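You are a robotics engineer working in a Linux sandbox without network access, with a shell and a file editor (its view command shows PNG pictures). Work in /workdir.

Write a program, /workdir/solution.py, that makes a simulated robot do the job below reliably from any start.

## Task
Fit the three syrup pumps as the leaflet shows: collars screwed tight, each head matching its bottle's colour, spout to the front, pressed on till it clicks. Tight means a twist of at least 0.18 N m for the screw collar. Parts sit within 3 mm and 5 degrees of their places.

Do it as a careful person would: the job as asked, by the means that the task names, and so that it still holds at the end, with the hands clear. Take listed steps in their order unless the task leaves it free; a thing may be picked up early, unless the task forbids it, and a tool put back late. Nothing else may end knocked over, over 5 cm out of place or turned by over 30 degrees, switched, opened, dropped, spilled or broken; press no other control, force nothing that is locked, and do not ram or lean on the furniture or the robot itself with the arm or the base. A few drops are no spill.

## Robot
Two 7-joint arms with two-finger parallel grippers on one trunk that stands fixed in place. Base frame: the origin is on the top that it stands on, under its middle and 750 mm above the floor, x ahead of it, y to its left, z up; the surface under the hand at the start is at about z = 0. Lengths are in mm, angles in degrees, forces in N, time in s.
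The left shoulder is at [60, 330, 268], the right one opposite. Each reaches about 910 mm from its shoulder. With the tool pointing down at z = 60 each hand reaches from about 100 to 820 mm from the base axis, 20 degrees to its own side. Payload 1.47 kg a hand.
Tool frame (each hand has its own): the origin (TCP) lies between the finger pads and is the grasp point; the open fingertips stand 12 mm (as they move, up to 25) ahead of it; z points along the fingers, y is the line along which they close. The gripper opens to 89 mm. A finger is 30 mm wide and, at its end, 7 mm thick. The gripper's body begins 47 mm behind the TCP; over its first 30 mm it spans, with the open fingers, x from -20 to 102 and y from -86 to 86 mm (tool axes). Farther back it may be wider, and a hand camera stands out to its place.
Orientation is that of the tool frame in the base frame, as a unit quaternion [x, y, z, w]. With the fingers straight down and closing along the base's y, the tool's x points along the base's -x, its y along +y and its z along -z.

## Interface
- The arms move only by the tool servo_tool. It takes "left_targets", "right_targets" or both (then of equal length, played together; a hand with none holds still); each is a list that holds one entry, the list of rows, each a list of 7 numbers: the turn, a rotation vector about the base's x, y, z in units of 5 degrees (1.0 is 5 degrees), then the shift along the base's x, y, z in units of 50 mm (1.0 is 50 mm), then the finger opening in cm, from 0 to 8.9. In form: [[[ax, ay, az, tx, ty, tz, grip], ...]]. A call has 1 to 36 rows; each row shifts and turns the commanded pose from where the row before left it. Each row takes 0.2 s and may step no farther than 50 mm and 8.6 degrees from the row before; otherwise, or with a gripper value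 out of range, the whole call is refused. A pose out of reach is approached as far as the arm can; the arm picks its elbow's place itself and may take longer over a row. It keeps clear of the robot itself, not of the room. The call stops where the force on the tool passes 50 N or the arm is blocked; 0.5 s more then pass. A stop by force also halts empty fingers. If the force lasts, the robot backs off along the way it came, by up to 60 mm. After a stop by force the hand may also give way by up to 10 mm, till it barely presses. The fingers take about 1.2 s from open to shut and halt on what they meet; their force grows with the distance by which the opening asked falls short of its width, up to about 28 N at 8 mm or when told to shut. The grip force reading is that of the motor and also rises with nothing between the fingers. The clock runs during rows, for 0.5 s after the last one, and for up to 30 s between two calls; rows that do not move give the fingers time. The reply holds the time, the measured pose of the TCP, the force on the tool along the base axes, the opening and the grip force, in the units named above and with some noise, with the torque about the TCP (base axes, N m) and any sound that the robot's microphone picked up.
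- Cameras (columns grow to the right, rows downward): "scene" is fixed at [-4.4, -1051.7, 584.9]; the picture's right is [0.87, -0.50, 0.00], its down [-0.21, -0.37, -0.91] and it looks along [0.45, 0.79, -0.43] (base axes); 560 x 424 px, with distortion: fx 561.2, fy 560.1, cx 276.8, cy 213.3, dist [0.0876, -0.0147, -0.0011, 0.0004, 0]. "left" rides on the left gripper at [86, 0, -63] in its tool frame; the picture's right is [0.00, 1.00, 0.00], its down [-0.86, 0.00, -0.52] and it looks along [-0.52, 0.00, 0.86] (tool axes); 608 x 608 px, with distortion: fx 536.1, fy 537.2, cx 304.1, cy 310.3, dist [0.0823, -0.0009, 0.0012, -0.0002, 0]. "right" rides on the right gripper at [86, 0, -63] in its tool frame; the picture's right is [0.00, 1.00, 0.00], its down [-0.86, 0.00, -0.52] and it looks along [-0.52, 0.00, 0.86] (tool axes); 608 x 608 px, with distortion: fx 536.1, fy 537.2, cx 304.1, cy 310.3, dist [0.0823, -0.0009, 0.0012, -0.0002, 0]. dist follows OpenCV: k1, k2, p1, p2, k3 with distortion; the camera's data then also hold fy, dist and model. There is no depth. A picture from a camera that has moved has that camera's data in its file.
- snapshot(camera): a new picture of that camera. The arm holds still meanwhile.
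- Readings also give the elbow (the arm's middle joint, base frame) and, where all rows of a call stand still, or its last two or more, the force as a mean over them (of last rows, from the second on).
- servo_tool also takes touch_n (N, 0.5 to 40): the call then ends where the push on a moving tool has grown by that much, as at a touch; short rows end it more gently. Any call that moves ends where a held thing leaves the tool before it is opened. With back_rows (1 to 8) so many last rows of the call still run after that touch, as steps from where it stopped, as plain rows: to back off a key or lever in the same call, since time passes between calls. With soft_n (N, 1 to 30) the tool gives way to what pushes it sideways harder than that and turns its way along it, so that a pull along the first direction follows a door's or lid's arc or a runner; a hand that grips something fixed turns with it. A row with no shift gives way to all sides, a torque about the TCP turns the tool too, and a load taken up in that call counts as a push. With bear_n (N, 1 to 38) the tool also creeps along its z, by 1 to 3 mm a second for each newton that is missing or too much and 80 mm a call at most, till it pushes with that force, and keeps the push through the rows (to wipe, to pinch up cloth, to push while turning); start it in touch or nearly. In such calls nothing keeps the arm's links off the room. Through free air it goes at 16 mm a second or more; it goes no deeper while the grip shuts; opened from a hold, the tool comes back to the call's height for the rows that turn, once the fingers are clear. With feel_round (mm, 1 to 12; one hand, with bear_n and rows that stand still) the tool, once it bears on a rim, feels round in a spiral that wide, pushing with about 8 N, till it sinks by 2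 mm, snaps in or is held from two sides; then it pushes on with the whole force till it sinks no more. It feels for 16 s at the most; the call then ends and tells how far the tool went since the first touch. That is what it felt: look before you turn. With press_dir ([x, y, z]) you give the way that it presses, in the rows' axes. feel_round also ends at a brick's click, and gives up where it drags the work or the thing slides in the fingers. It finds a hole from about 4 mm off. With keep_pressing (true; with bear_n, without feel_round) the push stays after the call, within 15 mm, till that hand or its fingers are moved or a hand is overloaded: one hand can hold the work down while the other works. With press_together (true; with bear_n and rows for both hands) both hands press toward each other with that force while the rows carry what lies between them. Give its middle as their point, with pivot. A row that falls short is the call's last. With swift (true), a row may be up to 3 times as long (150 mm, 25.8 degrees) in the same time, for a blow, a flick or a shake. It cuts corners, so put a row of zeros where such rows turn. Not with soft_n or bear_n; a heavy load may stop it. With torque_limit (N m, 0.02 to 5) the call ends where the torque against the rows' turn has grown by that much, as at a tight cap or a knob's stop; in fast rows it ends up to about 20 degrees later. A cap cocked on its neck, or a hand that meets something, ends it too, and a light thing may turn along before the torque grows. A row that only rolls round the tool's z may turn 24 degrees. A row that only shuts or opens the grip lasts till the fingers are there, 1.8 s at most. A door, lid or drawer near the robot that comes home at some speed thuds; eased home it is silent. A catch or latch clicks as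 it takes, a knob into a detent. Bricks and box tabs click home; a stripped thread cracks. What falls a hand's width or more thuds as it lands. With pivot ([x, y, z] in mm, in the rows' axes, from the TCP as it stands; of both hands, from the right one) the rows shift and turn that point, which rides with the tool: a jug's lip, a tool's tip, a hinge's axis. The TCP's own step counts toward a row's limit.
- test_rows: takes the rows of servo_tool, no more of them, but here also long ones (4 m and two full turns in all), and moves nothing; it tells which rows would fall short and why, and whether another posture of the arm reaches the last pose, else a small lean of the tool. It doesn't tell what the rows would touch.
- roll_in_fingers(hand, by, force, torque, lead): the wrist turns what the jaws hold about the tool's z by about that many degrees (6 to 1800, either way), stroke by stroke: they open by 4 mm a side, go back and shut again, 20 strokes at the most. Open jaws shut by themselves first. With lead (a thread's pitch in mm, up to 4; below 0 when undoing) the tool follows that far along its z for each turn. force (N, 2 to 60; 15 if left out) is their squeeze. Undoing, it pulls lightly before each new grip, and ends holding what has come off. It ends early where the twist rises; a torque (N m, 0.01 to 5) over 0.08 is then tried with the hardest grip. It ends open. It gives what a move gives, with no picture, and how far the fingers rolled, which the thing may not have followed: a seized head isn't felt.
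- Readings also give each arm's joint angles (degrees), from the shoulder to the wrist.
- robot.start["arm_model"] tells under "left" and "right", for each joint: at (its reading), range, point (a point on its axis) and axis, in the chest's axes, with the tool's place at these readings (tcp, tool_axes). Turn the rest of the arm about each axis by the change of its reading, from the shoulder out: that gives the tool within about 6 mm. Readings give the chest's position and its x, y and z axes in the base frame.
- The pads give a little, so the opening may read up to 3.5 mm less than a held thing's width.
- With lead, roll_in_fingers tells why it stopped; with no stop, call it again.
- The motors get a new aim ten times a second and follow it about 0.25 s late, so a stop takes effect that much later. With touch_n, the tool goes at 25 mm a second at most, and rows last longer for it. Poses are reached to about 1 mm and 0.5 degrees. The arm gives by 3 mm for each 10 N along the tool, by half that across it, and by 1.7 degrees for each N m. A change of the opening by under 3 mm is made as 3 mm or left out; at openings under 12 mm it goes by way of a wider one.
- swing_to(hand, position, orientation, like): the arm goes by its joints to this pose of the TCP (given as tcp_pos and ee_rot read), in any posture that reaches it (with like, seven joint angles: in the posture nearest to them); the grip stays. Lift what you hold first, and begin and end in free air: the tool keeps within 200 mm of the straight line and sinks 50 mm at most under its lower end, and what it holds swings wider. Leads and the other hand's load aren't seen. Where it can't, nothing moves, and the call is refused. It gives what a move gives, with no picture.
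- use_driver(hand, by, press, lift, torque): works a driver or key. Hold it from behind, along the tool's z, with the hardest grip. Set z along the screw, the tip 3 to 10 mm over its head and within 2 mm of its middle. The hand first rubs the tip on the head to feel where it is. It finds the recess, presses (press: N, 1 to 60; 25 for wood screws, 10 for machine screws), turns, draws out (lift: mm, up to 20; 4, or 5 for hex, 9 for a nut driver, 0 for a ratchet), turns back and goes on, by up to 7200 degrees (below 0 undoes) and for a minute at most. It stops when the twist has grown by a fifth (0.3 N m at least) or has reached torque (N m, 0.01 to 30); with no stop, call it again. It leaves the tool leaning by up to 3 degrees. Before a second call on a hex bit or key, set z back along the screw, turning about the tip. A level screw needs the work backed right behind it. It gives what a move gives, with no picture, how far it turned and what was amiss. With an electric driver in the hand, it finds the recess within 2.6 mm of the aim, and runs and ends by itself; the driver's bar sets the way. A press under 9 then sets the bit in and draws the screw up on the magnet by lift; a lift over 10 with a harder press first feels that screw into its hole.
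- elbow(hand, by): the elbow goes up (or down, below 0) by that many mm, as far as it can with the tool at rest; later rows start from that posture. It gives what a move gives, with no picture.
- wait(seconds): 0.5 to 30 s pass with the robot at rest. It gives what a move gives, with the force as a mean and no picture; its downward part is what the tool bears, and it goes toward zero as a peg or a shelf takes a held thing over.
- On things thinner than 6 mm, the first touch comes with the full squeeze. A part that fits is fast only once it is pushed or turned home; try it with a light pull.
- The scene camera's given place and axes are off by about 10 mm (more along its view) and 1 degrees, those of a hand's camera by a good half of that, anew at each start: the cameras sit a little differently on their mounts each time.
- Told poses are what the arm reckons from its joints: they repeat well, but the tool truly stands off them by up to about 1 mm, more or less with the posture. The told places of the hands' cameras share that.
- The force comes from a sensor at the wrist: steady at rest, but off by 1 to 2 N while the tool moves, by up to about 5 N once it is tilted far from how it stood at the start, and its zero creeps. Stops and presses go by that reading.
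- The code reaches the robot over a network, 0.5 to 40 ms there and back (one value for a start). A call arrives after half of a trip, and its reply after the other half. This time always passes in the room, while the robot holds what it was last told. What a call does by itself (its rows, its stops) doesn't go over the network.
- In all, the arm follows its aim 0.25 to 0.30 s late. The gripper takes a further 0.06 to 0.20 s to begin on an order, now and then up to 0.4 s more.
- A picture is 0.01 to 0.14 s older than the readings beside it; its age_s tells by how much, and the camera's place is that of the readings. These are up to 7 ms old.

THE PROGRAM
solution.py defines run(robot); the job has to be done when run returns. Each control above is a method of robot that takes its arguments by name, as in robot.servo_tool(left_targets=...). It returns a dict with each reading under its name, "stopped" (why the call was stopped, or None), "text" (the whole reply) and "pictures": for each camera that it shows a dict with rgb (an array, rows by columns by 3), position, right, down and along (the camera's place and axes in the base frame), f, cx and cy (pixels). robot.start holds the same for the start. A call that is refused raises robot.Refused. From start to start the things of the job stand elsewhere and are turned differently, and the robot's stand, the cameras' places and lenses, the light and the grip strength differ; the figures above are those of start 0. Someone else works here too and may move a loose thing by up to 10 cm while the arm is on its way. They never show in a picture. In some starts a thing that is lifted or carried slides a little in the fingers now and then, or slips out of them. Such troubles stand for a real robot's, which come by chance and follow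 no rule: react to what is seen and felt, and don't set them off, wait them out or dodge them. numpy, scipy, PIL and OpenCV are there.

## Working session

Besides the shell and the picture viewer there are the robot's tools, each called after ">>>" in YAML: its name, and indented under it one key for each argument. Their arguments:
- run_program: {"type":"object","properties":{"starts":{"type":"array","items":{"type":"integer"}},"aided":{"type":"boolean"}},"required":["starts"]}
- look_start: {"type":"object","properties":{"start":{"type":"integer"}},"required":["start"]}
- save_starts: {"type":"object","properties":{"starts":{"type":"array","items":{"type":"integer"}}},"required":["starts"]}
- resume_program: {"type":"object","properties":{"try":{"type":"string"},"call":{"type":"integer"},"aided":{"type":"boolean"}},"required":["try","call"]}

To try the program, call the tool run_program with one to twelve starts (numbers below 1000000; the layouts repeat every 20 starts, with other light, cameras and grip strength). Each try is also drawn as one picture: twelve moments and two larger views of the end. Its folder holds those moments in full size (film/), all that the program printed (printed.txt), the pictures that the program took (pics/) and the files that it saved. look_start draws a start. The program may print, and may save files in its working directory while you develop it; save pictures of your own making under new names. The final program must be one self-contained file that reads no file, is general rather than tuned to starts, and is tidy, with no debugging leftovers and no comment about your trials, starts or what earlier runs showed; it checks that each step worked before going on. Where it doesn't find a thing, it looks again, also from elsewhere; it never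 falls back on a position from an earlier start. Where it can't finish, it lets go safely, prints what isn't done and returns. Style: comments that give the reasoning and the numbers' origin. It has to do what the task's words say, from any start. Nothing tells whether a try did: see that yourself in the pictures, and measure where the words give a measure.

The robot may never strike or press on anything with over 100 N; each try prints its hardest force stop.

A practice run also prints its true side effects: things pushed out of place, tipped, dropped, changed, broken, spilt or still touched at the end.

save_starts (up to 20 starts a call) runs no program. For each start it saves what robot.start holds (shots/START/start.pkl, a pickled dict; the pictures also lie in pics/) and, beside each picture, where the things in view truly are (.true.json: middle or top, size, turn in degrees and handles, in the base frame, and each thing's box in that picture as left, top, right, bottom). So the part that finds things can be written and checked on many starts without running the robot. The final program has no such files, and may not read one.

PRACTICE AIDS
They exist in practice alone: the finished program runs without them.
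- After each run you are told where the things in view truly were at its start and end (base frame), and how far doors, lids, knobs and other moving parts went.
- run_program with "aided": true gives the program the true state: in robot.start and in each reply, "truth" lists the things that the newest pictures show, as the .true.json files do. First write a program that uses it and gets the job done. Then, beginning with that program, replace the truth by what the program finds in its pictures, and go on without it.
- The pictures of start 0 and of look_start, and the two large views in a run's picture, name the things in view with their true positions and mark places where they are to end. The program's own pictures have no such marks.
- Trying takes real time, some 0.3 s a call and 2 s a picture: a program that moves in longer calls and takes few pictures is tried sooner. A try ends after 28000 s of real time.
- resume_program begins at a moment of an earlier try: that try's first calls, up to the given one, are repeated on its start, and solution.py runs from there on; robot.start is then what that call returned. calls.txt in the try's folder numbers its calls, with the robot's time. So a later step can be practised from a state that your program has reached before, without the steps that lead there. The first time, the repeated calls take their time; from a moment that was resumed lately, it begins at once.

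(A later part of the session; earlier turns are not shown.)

>>> run_program:
  starts: [1,9,16,2,4,11]
  aided: true

```text
start 1: the program ran to its end; ended at 1145 s after 563 calls; force stops 2, the hardest at 50 N; side effects: none; picture: runs/014_start1/film.png
truly, at the start (base frame, mm): syrup rack middle [420.0, -102.0, 76.0], turned 87.0 degrees; syrup pump middle [337.0, 132.0, 92.0], turned -92.0 degrees; syrup pump middle [407.0, 130.0, 92.0], turned -92.0 degrees; screw collar middle [253.0, -15.0, 18.0], turned -1.0 degrees; pump head middle [303.0, -328.0, 21.0], turned -72.0 degrees; screw collar middle [235.0, -95.0, 18.0], turned -92.0 degrees; pump head middle [214.0, -308.0, 21.0], turned -127.0 degrees; screw collar middle [233.0, -175.0, 18.0], turned -92.0 degrees; pump head middle [403.0, -341.0, 21.0], turned -32.0 degrees; leaflet middle [585.0, -420.0, 133.0], turned -90.0 degrees; pump holder middle [337.0, 132.0, 36.0], turned -92.0 degrees; short blue board middle [310.0, -97.0, 4.0], turned -92.0 degrees
truly, at the end (base frame, mm): syrup rack middle [420.0, -102.0, 76.0], turned 87.0 degrees; syrup pump middle [424.0, -7.0, 105.0], turned -95.0 degrees; syrup pump middle [420.0, -102.0, 105.0], turned -94.0 degrees; syrup pump middle [416.0, -198.0, 105.0], turned -94.0 degrees; screw collar middle [420.0, -102.0, 140.0], turned -70.0 degrees; pump head middle [435.0, -198.0, 186.0], turned 88.0 degrees; screw collar middle [416.0, -197.0, 140.0], turned -50.0 degrees; pump head middle [438.0, -102.0, 186.0], turned 88.0 degrees; screw collar middle [424.0, -7.0, 140.0], turned -66.0 degrees; pump head middle [442.0, -8.0, 186.0], turned 87.0 degrees; pump holder middle [337.0, 132.0, 36.0], turned -92.0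 degrees; short blue board middle [310.0, -97.0, 4.0], turned -92.0 degrees
step [422.8  -7.4 212. ] F [1.69 2.02 3.37] M [ 0.1  -0.09  0.  ] 
[1081.9| 1649]       step [422.8  -7.4 212. ] F [2.3  2.58 1.71] M [ 0.12 -0.12  0.01] 
[1083.2| 1652]       step [422.8  -7.4 212. ] F [ 3.01  3.22 -0.03] M [ 0.16 -0.14  0.  ] 
[1084.6| 1656]       step [422.9  -7.4 212. ] F [1.4  1.56 0.99] M [ 0.11 -0.1   0.01] 
[1086.0| 1659]       step [422.9  -7.4 212. ] F [ 2.02  2.11 -0.62] M [ 0.14 -0.12  0.01] 
[1087.3| 1663]       step [422.8  -7.4 212. ] F [ 1.95  2.08 -0.58] M [ 0.11 -0.1   0.  ] 
[1088.7| 1667]       step [422.9  -7.3 212.1] F [0.01 0.07 0.07] M [ 0.05 -0.04  0.  ] 
[1098.3| 1675]     pic 79 (call 536)
[1104.8| 1681]     pic 80 (call 539)
[1104.8| 1684]     locate[track_rack] moved [ 0.1  -0.14  0.11] [-0.06 -0.23 -0.14] support 0.68
[1104.8| 1684]     locate[spot_fitted] moved [0.31 0.33 2.54] [-0.41  1.    0.  ] support 0.82
[1104.8| 1684] EXAMINE head 2 off [0.36 0.36 5.45] [-0.46  1.22 -0.13] 0.82 rack yaw 87.3 | true [443.0, -8.0, 191.0] yaw 87.0 tilt 1
[1116.2| 1694]   call 545 servo_tool heard None stopped stopped in row 1 (right hand): the force on the tool changed [423.7, -7.3, 229.1] [-0.4, -0.7, 0.4] w 0.0  
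[1117.5| 1698]       step [423.7  -7.3 229.1] F [-1.39 -1.38  3.44] M [0.01 0.03 0.01] 
[1118.9| 1702]       step [423.7  -7.2 229.1] F [-2.75 -2.57  6.84] M [-0.04  0.08  0.01] 
[1120.3| 1706]       step [423.6  -7.2 229.1] F [-2.52 -1.95  9.23] M [-0.04  0.08  0.  ] 
[1121.6| 1710]       step [423.6  -7.  229. ] F [-3.61 -2.87 12.51] M [-0.09  0.13  0.  ] 
[1123.0| 1715]       step [423.4  -7.1 228.9] F [-3.16 -2.33 15.01] M [-0.08  0.12  0.  ] 
[1124.4| 1719]       step [423.4  -7.  228.6] F [-3.82 -2.92 17.74] M [-0.1   0.16 -0.01] 
[1125.7| 1723]       step [423.1  -7.2 227.8] F [-3.54 -2.72 19.39] M [-0.08  0.13 -0.01] 
[1127.1| 1728]   call 553 servo_tool heard snap stopped None [423.4, -7.7, 224.1] [-1.8, -1.7, 16.2] w 0.0  
[1127.1| 1728]       step [423.4  -7.7 224.1] F [-1.85 -1.65 16.56] M [0.   0.07 0.01] snap
[1127.1| 1728] press: 46 [423.4  -7.7 224.1] F [-1.76 -1.14 16.68] snap
[1138.2| 1739]     pic 81 (call 560)
[1144.7| 1745]     pic 82 (call 563)
[1144.7| 1748]     locate[track_rack] moved [-0.11 -0.25 -0.  ] [ 0.02  0.02 -0.01] support 0.64
[1144.7| 1748]     locate[spot_fitted] moved [-0.16  0.11 -2.15] [ 0.12 -0.02 -0.  ] support 0.75
[1144.7| 1748] EXAMINE head 2 off [-0.11  0.12  0.72] [ 0.15  0.23 -0.28] 0.75 rack yaw 87.3 | true [442.0, -8.0, 186.0] yaw 87.0 tilt 1
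[1144.7| 1748] END

start 9: the program ran to its end; ended at 1167 s after 575 calls; force stops 1, the hardest at 50 N; side effects: none; picture: runs/014_start9/film.png
truly, at the start (base frame, mm): syrup rack middle [429.0, -32.0, 74.0], turned -168.0 degrees; syrup pump middle [260.0, 127.0, 92.0], turned -92.0 degrees; syrup pump middle [330.0, 125.0, 92.0], turned -92.0 degrees; syrup pump middle [400.0, 123.0, 92.0], turned -92.0 degrees; screw collar middle [231.0, -22.0, 18.0], turned -92.0 degrees; pump head middle [297.0, -335.0, 21.0], turned -72.0 degrees; screw collar middle [228.0, -102.0, 18.0], turned -92.0 degrees; pump head middle [208.0, -315.0, 21.0], turned -127.0 degrees; screw collar middle [226.0, -182.0, 18.0], turned -92.0 degrees; pump head middle [397.0, -348.0, 21.0], turned -32.0 degrees; pump holder middle [330.0, 125.0, 36.0], turned -92.0 degrees; short blue board middle [303.0, -104.0, 4.0], turned -92.0 degrees; leaflet middle [581.0, -406.0, 133.0], turned -92.0 degrees
truly, at the end (base frame, mm): syrup rack middle [430.0, -32.0, 74.0], turned -168.0 degrees; syrup pump middle [337.0, -52.0, 105.0], turned -94.0 degrees; syrup pump middle [431.0, -32.0, 103.0], turned -101.0 degrees; syrup pump middle [523.0, -12.0, 102.0], turned -106.0 degrees; screw collar middle [338.0, -52.0, 139.0], turned -103.0 degrees; pump head middle [521.0, 7.0, 183.0], turned -168.0 degrees; screw collar middle [431.0, -32.0, 138.0], turned -113.0 degrees; pump head middle [428.0, -14.0, 184.0], turned -168.0 degrees; screw collar middle [524.0, -12.0, 136.0], turned -60.0 degrees; pump head middle [334.0, -33.0, 186.0], turned -167.0 degrees; short blue board middle [303.0, -104.0, 4.0], turned -92.0 degrees; pump holder middle [330.0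, 125.0, 36.0], turned -92.0 degrees
1.3 211.6] F [1.03 2.74 4.23] M [-0.02 -0.06  0.01] 
[1102.8| 1621]       step [338.8 -51.3 211.6] F [1.58 3.37 2.4 ] M [ 0.01 -0.08  0.02] 
[1104.2| 1624]       step [338.7 -51.2 211.6] F [2.59 1.4  1.19] M [ 0.   -0.1   0.01] 
[1105.5| 1626]       step [338.8 -51.3 211.6] F [ 1.71  2.81 -0.53] M [ 0.   -0.07  0.01] 
[1106.9| 1629]       step [338.8 -51.3 211.6] F [ 1.57  2.71 -0.42] M [-0.03 -0.12  0.01] 
[1108.3| 1632]       step [338.8 -51.2 211.6] F [-0.53  0.34  2.75] M [-0.08 -0.04  0.02] 
[1109.7| 1635]       step [338.8 -51.4 211.6] F [1.61 2.85 0.07] M [ 0.   -0.07  0.02] 
[1120.5| 1641]     pic 79 (call 548)
[1127.0| 1645]     pic 80 (call 551)
[1127.0| 1648]     locate[track_rack] moved [-0.45  0.37 -0.58] [-0.12  0.04 -0.03] support 0.61
[1127.0| 1648]     locate[spot_fitted] moved [ 1.28 -0.2   2.31] [ 0.61  1.64 -0.  ] support 0.72
[1127.0| 1649] EXAMINE head 2 off [ 1.36 -0.22  5.27] [0.7  1.91 1.07] 0.72 rack yaw -167.8 | true [334.0, -33.0, 190.0] yaw -167.0 tilt 2
[1138.2| 1657]   call 557 servo_tool heard None stopped stopped in row 1 (right hand): the force on the tool changed [339.1, -52.5, 228.0] [-0.4, 0.1, 1.1] w 0.0  
[1139.6| 1661]       step [339.1 -52.5 227.9] F [-1.38 -0.79  4.56] M [-0.1   0.07  0.01] 
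[1141.0| 1664]       step [339.1 -52.4 227.8] F [-2.74 -2.15  8.25] M [-0.17  0.1   0.02] 
[1142.4| 1668]       step [339.1 -52.5 227.8] F [-2.82 -1.85 11.22] M [-0.18  0.12  0.01] 
[1143.8| 1672]       step [339.1 -52.4 227.7] F [-3.7  -3.32 15.05] M [-0.22  0.17  0.02] 
[1145.1| 1676]       step [338.9 -52.6 227.5] F [-2.46 -3.38 17.36] M [-0.22  0.09  0.01] 
[1146.5| 1681]       step [338.9 -52.7 227.2] F [-2.63 -3.61 19.63] M [-0.24  0.11  0.02] 
[1147.9| 1685]       step [338.7 -53.1 226.6] F [-2.3 -3.2 22. ] M [-0.19  0.13  0.03] 
[1149.2| 1689]   call 565 servo_tool heard snap stopped None [338.9, -53.2, 222.8] [-1.4, -2.1, 18.7] w 0.0  
[1149.2| 1689]       step [338.9 -53.2 222.8] F [-1.35 -2.   18.56] M [-0.14  0.08  0.  ] snap
[1149.2| 1689] press: 46 [338.9 -53.2 222.8] F [-1.29 -2.41 18.14] snap
[1160.4| 1699]     pic 81 (call 572)
[1166.9| 1704]     pic 82 (call 575)
[1166.9| 1707]     locate[track_rack] moved [ 0.04 -0.09 -0.08] [-0.3  -0.34  0.01] support 0.61
[1166.9| 1707]     locate[spot_fitted] moved [ 0.67  0.5  -2.84] [-0.16  0.32  0.  ] support 0.73
[1166.9| 1707] EXAMINE head 2 off [0.71 0.49 0.11] [-0.2   0.45  1.  ] 0.73 rack yaw -167.8 | true [334.0, -33.0, 186.0] yaw -167.0 tilt 0
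[1166.9| 1707] END

start 16: the program ran to its end; ended at 1592 s after 795 calls; force stops 0; side effects: none; picture: runs/014_start16/film.png
truly, at the start (base frame, mm): syrup rack middle [359.0, -186.0, 76.0], turned -71.0 degrees; syrup pump middle [265.0, 79.0, 92.0], turned -93.0 degrees; syrup pump middle [335.0, 75.0, 92.0], turned -93.0 degrees; syrup pump middle [404.0, 72.0, 92.0], turned -93.0 degrees; screw collar middle [232.0, -70.0, 18.0], turned -93.0 degrees; pump head middle [292.0, -385.0, 21.0], turned -73.0 degrees; screw collar middle [217.0, -130.0, 18.0], turned -68.0 degrees; pump head middle [204.0, -363.0, 21.0], turned -128.0 degrees; screw collar middle [225.0, -230.0, 18.0], turned -93.0 degrees; pump head middle [392.0, -399.0, 21.0], turned -33.0 degrees; pump holder middle [335.0, 75.0, 36.0], turned -93.0 degrees; short blue board middle [303.0, -153.0, 4.0], turned -93.0 degrees; leaflet middle [585.0, -470.0, 133.0], turned -90.0 degrees
truly, at the end (base frame, mm): syrup rack middle [359.0, -186.0, 76.0], turned -71.0 degrees; syrup pump middle [390.0, -276.0, 105.0], turned -112.0 degrees; syrup pump middle [359.0, -186.0, 105.0], turned -96.0 degrees; syrup pump middle [328.0, -96.0, 105.0], turned -89.0 degrees; screw collar middle [390.0, -276.0, 149.0], turned -119.0 degrees; pump head middle [310.0, -102.0, 186.0], turned -71.0 degrees; screw collar middle [328.0, -96.0, 140.0], turned 35.0 degrees; pump head middle [341.0, -192.0, 187.0], turned -70.0 degrees; screw collar middle [359.0, -186.0, 140.0], turned -129.0 degrees; pump head middle [392.0, -399.0, 21.0], turned -33.0 degrees; short blue board middle [303.0, -153.0, 4.0], turned -93.0 degrees; pump holder middle [335.0, 75.0, 36.0],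 turned -93.0 degrees; leaflet middle [585.0, -470.0, 133.0], turned -90.0 degrees
4] 
[1507.3| 2013]       step [ 366.4 -186.   210.5] F [0.98 0.3  1.16] M [-0.08  0.01  0.03] 
[1517.0| 2020]     pic 170 (call 746)
[1523.4| 2024]     pic 171 (call 749)
[1523.4| 2026]     locate[track_rack] moved [0.31 0.21 0.2 ] [-0.22  0.05 -0.02] support 0.53
[1523.4| 2026]     locate[spot_fitted] moved [ 0.05 -0.16  1.34] [ 0.12 -0.18  0.  ] support 0.76
[1523.4| 2026] EXAMINE head 1 off [ 0.06 -0.16  4.37] [ 0.17 -0.21 -3.49] 0.76 rack yaw -71.1 | true [340.0, -191.0, 190.0] yaw -73.0 tilt 1
[1530.7| 2031]     pic 172 (call 755)
[1530.7| 2031]     locate[take] moved [ 0.05 -0.24 -0.1 ] [-0.05 -0.06  0.57] support 0.82
[1534.5| 2034]     pic 173 (call 758)
[1534.5| 2034]     locate[take] moved [-0.09  0.05 -0.05] [ 0.17 -0.38 -0.12] support 0.82
[1543.3| 2042] TURNED 1 3.5
[1551.5| 2047]     pic 174 (call 771)
[1558.0| 2051]     pic 175 (call 774)
[1558.0| 2052]     locate[track_rack] moved [-0.05  0.   -0.06] [-0.12  0.02  0.04] support 0.53
[1558.0| 2053]     locate[spot_fitted] moved [ 0.17 -0.14  1.43] [ 0.1  -0.09  0.  ] support 0.77
[1558.0| 2053] EXAMINE head 1 off [ 0.18 -0.15  4.44] [ 0.12 -0.13 -0.21] 0.77 rack yaw -71.1 | true [341.0, -192.0, 190.0] yaw -70.0 tilt 0
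[1567.9| 2059]   call 780 servo_tool heard None stopped stopped in row 1 (right hand): the force on the tool changed [358.9, -185.6, 227.4] [-0.6, -0.3, 1.5] w 0.0  
[1569.3| 2062]       step [ 359.  -185.6  227.3] F [-1.66 -1.03  4.71] M [ 0.    0.1  -0.02] 
[1570.7| 2065]       step [ 359.  -185.5  227.3] F [-3.4  -1.88  8.59] M [ 0.01  0.19 -0.02] 
[1572.0| 2067]       step [ 358.8 -185.5  227.2] F [-1.94 -1.17 11.25] M [ 0.02  0.14 -0.02] 
[1573.4| 2071]       step [ 358.8 -185.4  227.2] F [-3.2  -1.83 14.92] M [-0.06  0.18 -0.01] 
[1574.8| 2074]   call 785 servo_tool heard snap stopped None [358.7, -185.8, 224.0] [-2.5, -1.7, 13.0] w 0.0  
[1574.8| 2074]       step [ 358.7 -185.8  224. ] F [-2.56 -1.79 13.4 ] M [-0.03  0.13 -0.01] snap
[1574.8| 2074] press: 46 [ 358.7 -185.8  224. ] F [-2.45 -1.41 13.13] snap
[1585.8| 2082]     pic 176 (call 792)
[1592.3| 2086]     pic 177 (call 795)
[1592.3| 2088]     locate[track_rack] moved [0.08 0.17 0.3 ] [-0.05  0.04  0.04] support 0.54
[1592.3| 2088]     locate[spot_fitted] moved [ 0.21 -0.33 -1.81] [ 0.22 -0.02 -0.  ] support 0.76
[1592.3| 2088] EXAMINE head 1 off [ 0.22 -0.35  1.2 ] [ 0.26 -0.04 -0.36] 0.76 rack yaw -71.0 | true [341.0, -192.0, 187.0] yaw -70.0 tilt 1
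Not done on the green bottle: collar, head.
[1592.3| 2088] END

start 2: the program ran to its end; ended at 1148 s after 564 calls; force stops 1, the hardest at 50 N; side effects: none; picture: runs/014_start2/film.png
truly, at the start (base frame, mm): syrup rack middle [393.0, -13.0, 76.0], turned 76.0 degrees; syrup pump middle [271.0, 225.0, 92.0], turned -90.0 degrees; syrup pump middle [341.0, 224.0, 92.0], turned -90.0 degrees; syrup pump middle [411.0, 224.0, 92.0], turned -90.0 degrees; screw collar middle [245.0, 75.0, 18.0], turned -90.0 degrees; pump head middle [319.0, -237.0, 21.0], turned -70.0 degrees; screw collar middle [238.0, -56.0, 18.0], turned 46.0 degrees; pump head middle [229.0, -219.0, 21.0], turned -125.0 degrees; screw collar middle [233.0, -125.0, 18.0], turned -47.0 degrees; pump head middle [419.0, -247.0, 21.0], turned -30.0 degrees; short blue board middle [320.0, -5.0, 4.0], turned -90.0 degrees; leaflet middle [585.0, -320.0, 133.0], turned -90.0 degrees; pump holder middle [341.0, 224.0, 36.0], turned -90.0 degrees
truly, at the end (base frame, mm): syrup rack middle [393.0, -13.0, 76.0], turned 76.0 degrees; syrup pump middle [415.0, 79.0, 105.0], turned -89.0 degrees; syrup pump middle [393.0, -13.0, 105.0], turned -95.0 degrees; syrup pump middle [371.0, -105.0, 105.0], turned -99.0 degrees; screw collar middle [415.0, 80.0, 140.0], turned -99.0 degrees; pump head middle [389.0, -110.0, 186.0], turned 75.0 degrees; screw collar middle [370.0, -105.0, 140.0], turned 122.0 degrees; pump head middle [411.0, -17.0, 186.0], turned 76.0 degrees; screw collar middle [393.0, -13.0, 140.0], turned -42.0 degrees; pump head middle [433.0, 74.0, 186.0], turned 75.0 degrees; pump holder middle [341.0, 225.0, 36.0], turned -90.0 degrees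; short blue board middle [320.0, -5.0, 4.0], turned -90.0 degrees
 step [414.7  78.5 210.8] F [2.97 3.79 7.55] M [ 0.08 -0.02 -0.03] 
[1085.0| 1695]       step [414.7  78.5 210.8] F [3.04 3.27 4.89] M [ 0.05 -0.08 -0.03] 
[1086.4| 1699]       step [414.8  78.5 210.8] F [2.58 4.33 2.1 ] M [ 0.11 -0.06 -0.05] 
[1087.7| 1702]       step [414.8  78.6 210.8] F [1.   1.96 3.06] M [ 0.03  0.   -0.04] 
[1089.1| 1706]       step [414.8  78.6 210.8] F [1.46 2.49 1.69] M [ 0.02 -0.01 -0.04] 
[1090.5| 1710]       step [414.8  78.6 210.8] F [2.04 3.15 0.16] M [ 0.07  0.01 -0.04] 
[1091.8| 1714]       step [414.8  78.7 210.8] F [2.14 1.85 2.33] M [ 0.01 -0.01 -0.03] 
[1093.2| 1718]       step [414.8  78.7 210.8] F [2.73 2.48 0.88] M [ 0.02 -0.05 -0.03] 
[1102.5| 1726]     pic 79 (call 538)
[1109.1| 1732]     pic 80 (call 541)
[1109.1| 1735]     locate[track_rack] moved [ 0.38 -0.3   0.39] [-0.07  0.42  0.35] support 0.64
[1109.1| 1735]     locate[spot_fitted] moved [ 0.66 -0.61  1.17] [-0.09  1.16 -0.  ] support 0.76
[1109.1| 1736] EXAMINE head 2 off [ 0.72 -0.62  4.13] [-0.06  1.38 -1.71] 0.76 rack yaw 76.3 | true [433.0, 74.0, 189.0] yaw 75.0 tilt 1
[1120.5| 1746]   call 547 servo_tool heard None stopped stopped in row 1 (right hand): the force on the tool changed [415.0, 79.8, 226.9] [-0.4, 0.1, 1.1] w 0.0  
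[1121.9| 1750]       step [415.   79.8 226.9] F [-1.12 -0.83  3.79] M [-0.05  0.07 -0.03] 
[1123.2| 1755]       step [415.   79.8 226.8] F [-2.15 -1.98  6.86] M [-0.1   0.12 -0.02] 
[1124.6| 1759]       step [414.7  79.7 226.7] F [-1.85 -1.19  9.07] M [-0.03  0.16 -0.04] 
[1126.0| 1763]       step [414.7  79.8 226.7] F [-2.6  -1.92 11.97] M [-0.05  0.17 -0.04] 
[1127.4| 1768]       step [414.6  80.2 225.9] F [-2.75 -2.38 13.13] M [-0.09  0.19 -0.04] 
[1128.8| 1772]       step [414.6  80.  225. ] F [-2.03 -1.03 12.98] M [-0.07  0.15 -0.03] 
[1130.1| 1777]   call 554 servo_tool heard snap stopped None [414.6, 79.7, 223.2] [-2.3, -1.3, 14.2] w 0.0  
[1130.1| 1777]       step [414.6  79.7 223.2] F [-2.3  -1.25 14.28] M [-0.1   0.18 -0.02] snap
[1130.1| 1777] press: 46 [414.6  79.7 223.2] F [-2.2  -1.26 14.16] snap
[1141.3| 1788]     pic 81 (call 561)
[1147.8| 1793]     pic 82 (call 564)
[1147.8| 1795]     locate[track_rack] moved [ 0.36 -0.33  0.26] [-0.    0.05 -0.  ] support 0.63
[1147.8| 1795]     locate[spot_fitted] moved [ 0.24 -0.62 -2.49] [-0.05  0.25  0.  ] support 0.74
[1147.8| 1796] EXAMINE head 2 off [ 0.26 -0.63  0.46] [-0.01  0.36 -1.6 ] 0.74 rack yaw 76.3 | true [433.0, 74.0, 186.0] yaw 75.0 tilt 0
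[1147.8| 1796] END

start 4: the program ran to its end; ended at 1060 s after 536 calls; force stops 1, the hardest at 50 N; side effects: pump collar0 is still touched; picture: runs/014_start4/film.png
truly, at the start (base frame, mm): syrup rack middle [427.0, -140.0, 74.0], turned -177.0 degrees; syrup pump middle [245.0, 91.0, 92.0], turned -87.0 degrees; syrup pump middle [314.0, 95.0, 92.0], turned -87.0 degrees; syrup pump middle [384.0, 98.0, 92.0], turned -87.0 degrees; screw collar middle [208.0, -68.0, 18.0], turned 33.0 degrees; pump head middle [320.0, -367.0, 21.0], turned -67.0 degrees; screw collar middle [232.0, -140.0, 18.0], turned -87.0 degrees; pump head middle [230.0, -355.0, 21.0], turned -122.0 degrees; screw collar middle [234.0, -202.0, 18.0], turned -87.0 degrees; pump head middle [417.0, -369.0, 21.0], turned 56.0 degrees; pump holder middle [314.0, 95.0, 36.0], turned -87.0 degrees; short blue board middle [307.0, -136.0, 4.0], turned -87.0 degrees; leaflet middle [585.0, -470.0, 133.0], turned -90.0 degrees
truly, at the end (base frame, mm): syrup rack middle [416.0, -173.0, 74.0], turned 48.0 degrees; syrup pump middle [353.0, -243.0, 105.0], turned 141.0 degrees; syrup pump middle [417.0, -173.0, 104.0], turned 175.0 degrees; screw collar middle [354.0, -244.0, 140.0], turned -78.0 degrees; pump head middle [320.0, -367.0, 21.0], turned -67.0 degrees; screw collar middle [232.0, -140.0, 18.0], turned -87.0 degrees; pump head middle [229.0, -355.0, 21.0], turned -122.0 degrees; screw collar middle [233.0, -203.0, 18.0], turned -87.0 degrees; pump head middle [417.0, -369.0, 21.0], turned 56.0 degrees; short blue board middle [306.0, -137.0, 4.0], turned -87.0 degrees; leaflet middle [585.0, -470.0, 133.0], turned -90.0 degrees; pump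 holder middle [314.0, 94.0, 36.0], turned -87.0 degrees
] support 0.3
[1012.9| 1343]     locate[spot_fitted] moved [ 0.64 -0.17 -8.92] [-0.52 -0.33 -0.  ] support 0.32
[1012.9| 1349]     locate[confirm] moved [0.21 1.28 1.09] [0.   0.   0.01] support 0.93
[1012.9| 1350]     locate[confirm] moved [1.32 0.54 1.78] [0.   0.   0.01] support 0.92
[1012.9| 1352]     locate[confirm] moved [-0.27  0.22 -0.53] [0. 0. 0.] support 0.8
[1012.9| 1353]     locate[confirm] moved [ 0.05 -0.16 -0.29] [0.   0.   0.04] support 0.81
[1012.9| 1354]     locate[confirm] moved [-0.42 -0.65 -1.14] [ 0.  0. -0.] support 0.76
[1012.9| 1354]     locate[confirm] moved [ 0.04  0.24 -0.34] [0.   0.   0.38] support 0.73
[1012.9| 1355]     locate[confirm] moved [-0.11 -0.02 -0.05] [0. 0. 0.] support 0.79
[1012.9| 1355]     locate[confirm] moved [ 0.05  0.01 -0.07] [ 0.    0.   -1.01] support 0.79
[1012.9| 1355] SURVEY rack [ 437.44 -143.99  141.92] [ 0.74  1.67 57.13] fitted [1, 1, 1]
[1012.9| 1355]      collar None [ 386.08 -224.34  149.62] tilt 2.0 yaw 57.1 s 0.79 n 0
[1012.9| 1355]      collar None [ 232.18 -140.53   27.42] tilt 0.0 yaw 0.0 s 0.93 n 4
[1012.9| 1355]      collar None [ 233.5  -202.22   27.23] tilt 0.0 yaw 0.0 s 0.92 n 3
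[1012.9| 1355]      head 2 [ 401.84 -358.25   33.45] tilt 0.0 yaw -33.0 s 0.81 n 3
[1012.9| 1355]      head 1 [ 245.95 -365.02   33.61] tilt 0.0 yaw 147.4 s 0.73 n 3
[1012.9| 1355]      head 0 [ 337.39 -359.95   33.08] tilt 0.0 yaw -157.0 s 0.79 n 2
[1037.8| 1372]     pic 126 (call 518)
[1037.8| 1372]     locate[take] moved [ 0.36 -0.01 -0.4 ] [-0.4   0.06  0.  ] support 0.74
[1041.7| 1375]     pic 127 (call 521)
[1041.7| 1376]     locate[take] moved [0.03 0.04 0.16] [-0.18  0.16 -0.  ] support 0.72
[1046.2| 1383]   call 526 servo_tool heard None stopped stopped in row 1 (right hand): the force on the tool changed [386.3, -224.3, 157.5] [0.5, 0.1, 0.2] w 38.9  
Yellow bottle: the right hand was held up at [ 386. -224.  158.].
[1047.9| 1389]   call 528 servo_tool heard None stopped stopped in row 6 (right hand): the held thing left the tool; [385.9, -224.2, 278.9] [-0.2, 0.0, 0.1] w 12.4  
Yellow bottle: the part slipped out of the fingers.
[1059.6| 1402]   call 536 servo_tool heard None stopped stopped in row 1 (right hand): the force on the tool changed [386.9, -224.6, 160.6] [1.4, -0.5, 0.9] w 57.3  
Stopped: the right hand was held up at [ 387. -225.  161.].
Not done on the red bottle: collar, head.
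Not done on the yellow bottle: collar, head.
Not done on the green bottle: collar, head.
[1059.6| 1402] END

start 11: the program ran to its end; ended at 1256 s after 611 calls; force stops 1, the hardest at 50 N; side effects: none; picture: runs/014_start11/film.png
truly, at the start (base frame, mm): syrup rack middle [439.0, -66.0, 74.0], turned -167.0 degrees; syrup pump middle [319.0, 130.0, 92.0], turned -90.0 degrees; syrup pump middle [389.0, 130.0, 92.0], turned -90.0 degrees; screw collar middle [224.0, -20.0, 18.0], turned -90.0 degrees; pump head middle [299.0, -331.0, 21.0], turned -70.0 degrees; screw collar middle [224.0, -100.0, 18.0], turned -90.0 degrees; pump head middle [209.0, -314.0, 21.0], turned -125.0 degrees; screw collar middle [223.0, -180.0, 18.0], turned -90.0 degrees; pump head middle [399.0, -342.0, 21.0], turned -30.0 degrees; pump holder middle [319.0, 130.0, 36.0], turned -90.0 degrees; short blue board middle [299.0, -100.0, 4.0], turned -90.0 degrees; leaflet middle [578.0, -420.0, 133.0], turned -90.0 degrees
truly, at the end (base frame, mm): syrup rack middle [442.0, -65.0, 74.0], turned -172.0 degrees; syrup pump middle [348.0, -78.0, 105.0], turned -97.0 degrees; syrup pump middle [536.0, -52.0, 101.0], turned -97.0 degrees; syrup pump middle [443.0, -65.0, 103.0], turned -97.0 degrees; screw collar middle [537.0, -52.0, 136.0], turned -61.0 degrees; pump head middle [535.0, -33.0, 182.0], turned -173.0 degrees; screw collar middle [349.0, -78.0, 139.0], turned -88.0 degrees; pump head middle [441.0, -46.0, 184.0], turned -171.0 degrees; screw collar middle [443.0, -65.0, 138.0], turned -58.0 degrees; pump head middle [347.0, -60.0, 185.0], turned -171.0 degrees; short blue board middle [299.0, -100.0, 4.0], turned -90.0 degrees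; pump holder middle [319.0, 130.0, 36.0], turned -90.0 degrees
350.  -77.8 212.3] F [1.5  1.67 2.24] M [ 0.2  -0.07  0.02] 
[1191.9| 1719]       step [350.  -77.9 212.3] F [2.33 2.43 0.18] M [ 0.24 -0.12  0.02] 
[1193.3| 1723]       step [350.1 -77.9 212.3] F [1.2  1.25 1.73] M [ 0.21 -0.09  0.01] 
[1194.7| 1727]       step [350.  -77.9 212.3] F [ 1.91  1.9  -0.01] M [ 0.25 -0.09  0.01] 
[1196.0| 1731]       step [350.  -78.  212.3] F [1.85 1.75 0.04] M [ 0.21 -0.1   0.02] 
[1197.4| 1735]       step [350.1 -77.9 212.3] F [ 0.25 -0.16  0.74] M [ 0.14 -0.08  0.02] 
[1208.2| 1745]     pic 88 (call 583)
[1214.7| 1751]     pic 89 (call 586)
[1214.7| 1754]     locate[track_rack] moved [-0.77  0.5  -0.09] [-0.04  0.16  0.05] support 0.6
[1214.7| 1754]     locate[spot_fitted] moved [ 0.3  -0.18  2.22] [0.51 0.91 0.  ] support 0.71
[1214.7| 1755] EXAMINE head 2 off [ 0.32 -0.21  5.14] [0.62 1.08 1.41] 0.71 rack yaw -172.1 | true [347.0, -60.0, 190.0] yaw -171.0 tilt 2
[1226.1| 1765]   call 592 servo_tool heard None stopped stopped in row 1 (right hand): the force on the tool changed [350.8, -77.9, 228.1] [-0.2, -0.6, 1.0] w 0.0  
[1227.5| 1769]       step [350.8 -77.8 228.1] F [-0.98 -1.24  4.32] M [0.03 0.09 0.03] 
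[1228.8| 1773]       step [350.9 -77.7 228. ] F [-2.53 -2.6   8.21] M [-0.05  0.17  0.01] 
[1230.2| 1777]       step [350.9 -77.7 228. ] F [-2.69 -2.26 11.31] M [0.   0.21 0.01] 
[1231.6| 1781]       step [350.8 -77.5 227.8] F [-2.68 -2.7  13.95] M [-0.03  0.18  0.02] 
[1232.9| 1785]       step [350.7 -77.4 227.8] F [-2.11 -3.16 15.49] M [-0.08  0.17  0.01] 
[1234.3| 1790]       step [350.7 -77.7 227.3] F [-1.9  -3.03 18.08] M [-0.08  0.21  0.01] 
[1235.7| 1794]       step [350.7 -77.6 226.8] F [-2.72 -3.6  21.46] M [-0.11  0.27  0.  ] 
[1237.0| 1798]       step [350.3 -77.7 226.5] F [-2.59 -3.43 24.32] M [-0.1   0.27  0.03] 
[1238.4| 1802]   call 601 servo_tool heard snap stopped None [350.4, -78.2, 222.3] [-1.0, -2.6, 20.1] w 0.0  
[1238.4| 1802]       step [350.4 -78.2 222.3] F [-0.71 -2.51 19.99] M [0.05 0.09 0.  ] snap
[1238.4| 1802] press: 46 [350.4 -78.2 222.3] F [-1.03 -2.06 19.49] snap
[1249.3| 1811]     pic 90 (call 608)
[1255.8| 1816]     pic 91 (call 611)
[1255.8| 1818]     locate[track_rack] moved [-0.31  0.21 -0.02] [ 0.04 -0.33 -0.05] support 0.57
[1255.8| 1819]     locate[spot_fitted] moved [-0.12  0.81 -3.54] [-0.76 -0.1   0.  ] support 0.7
[1255.8| 1819] EXAMINE head 2 off [-0.11  0.83 -0.62] [-0.86 -0.01  1.26] 0.7 rack yaw -172.1 | true [347.0, -60.0, 185.0] yaw -171.0 tilt 0
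[1255.8| 1819] END
```

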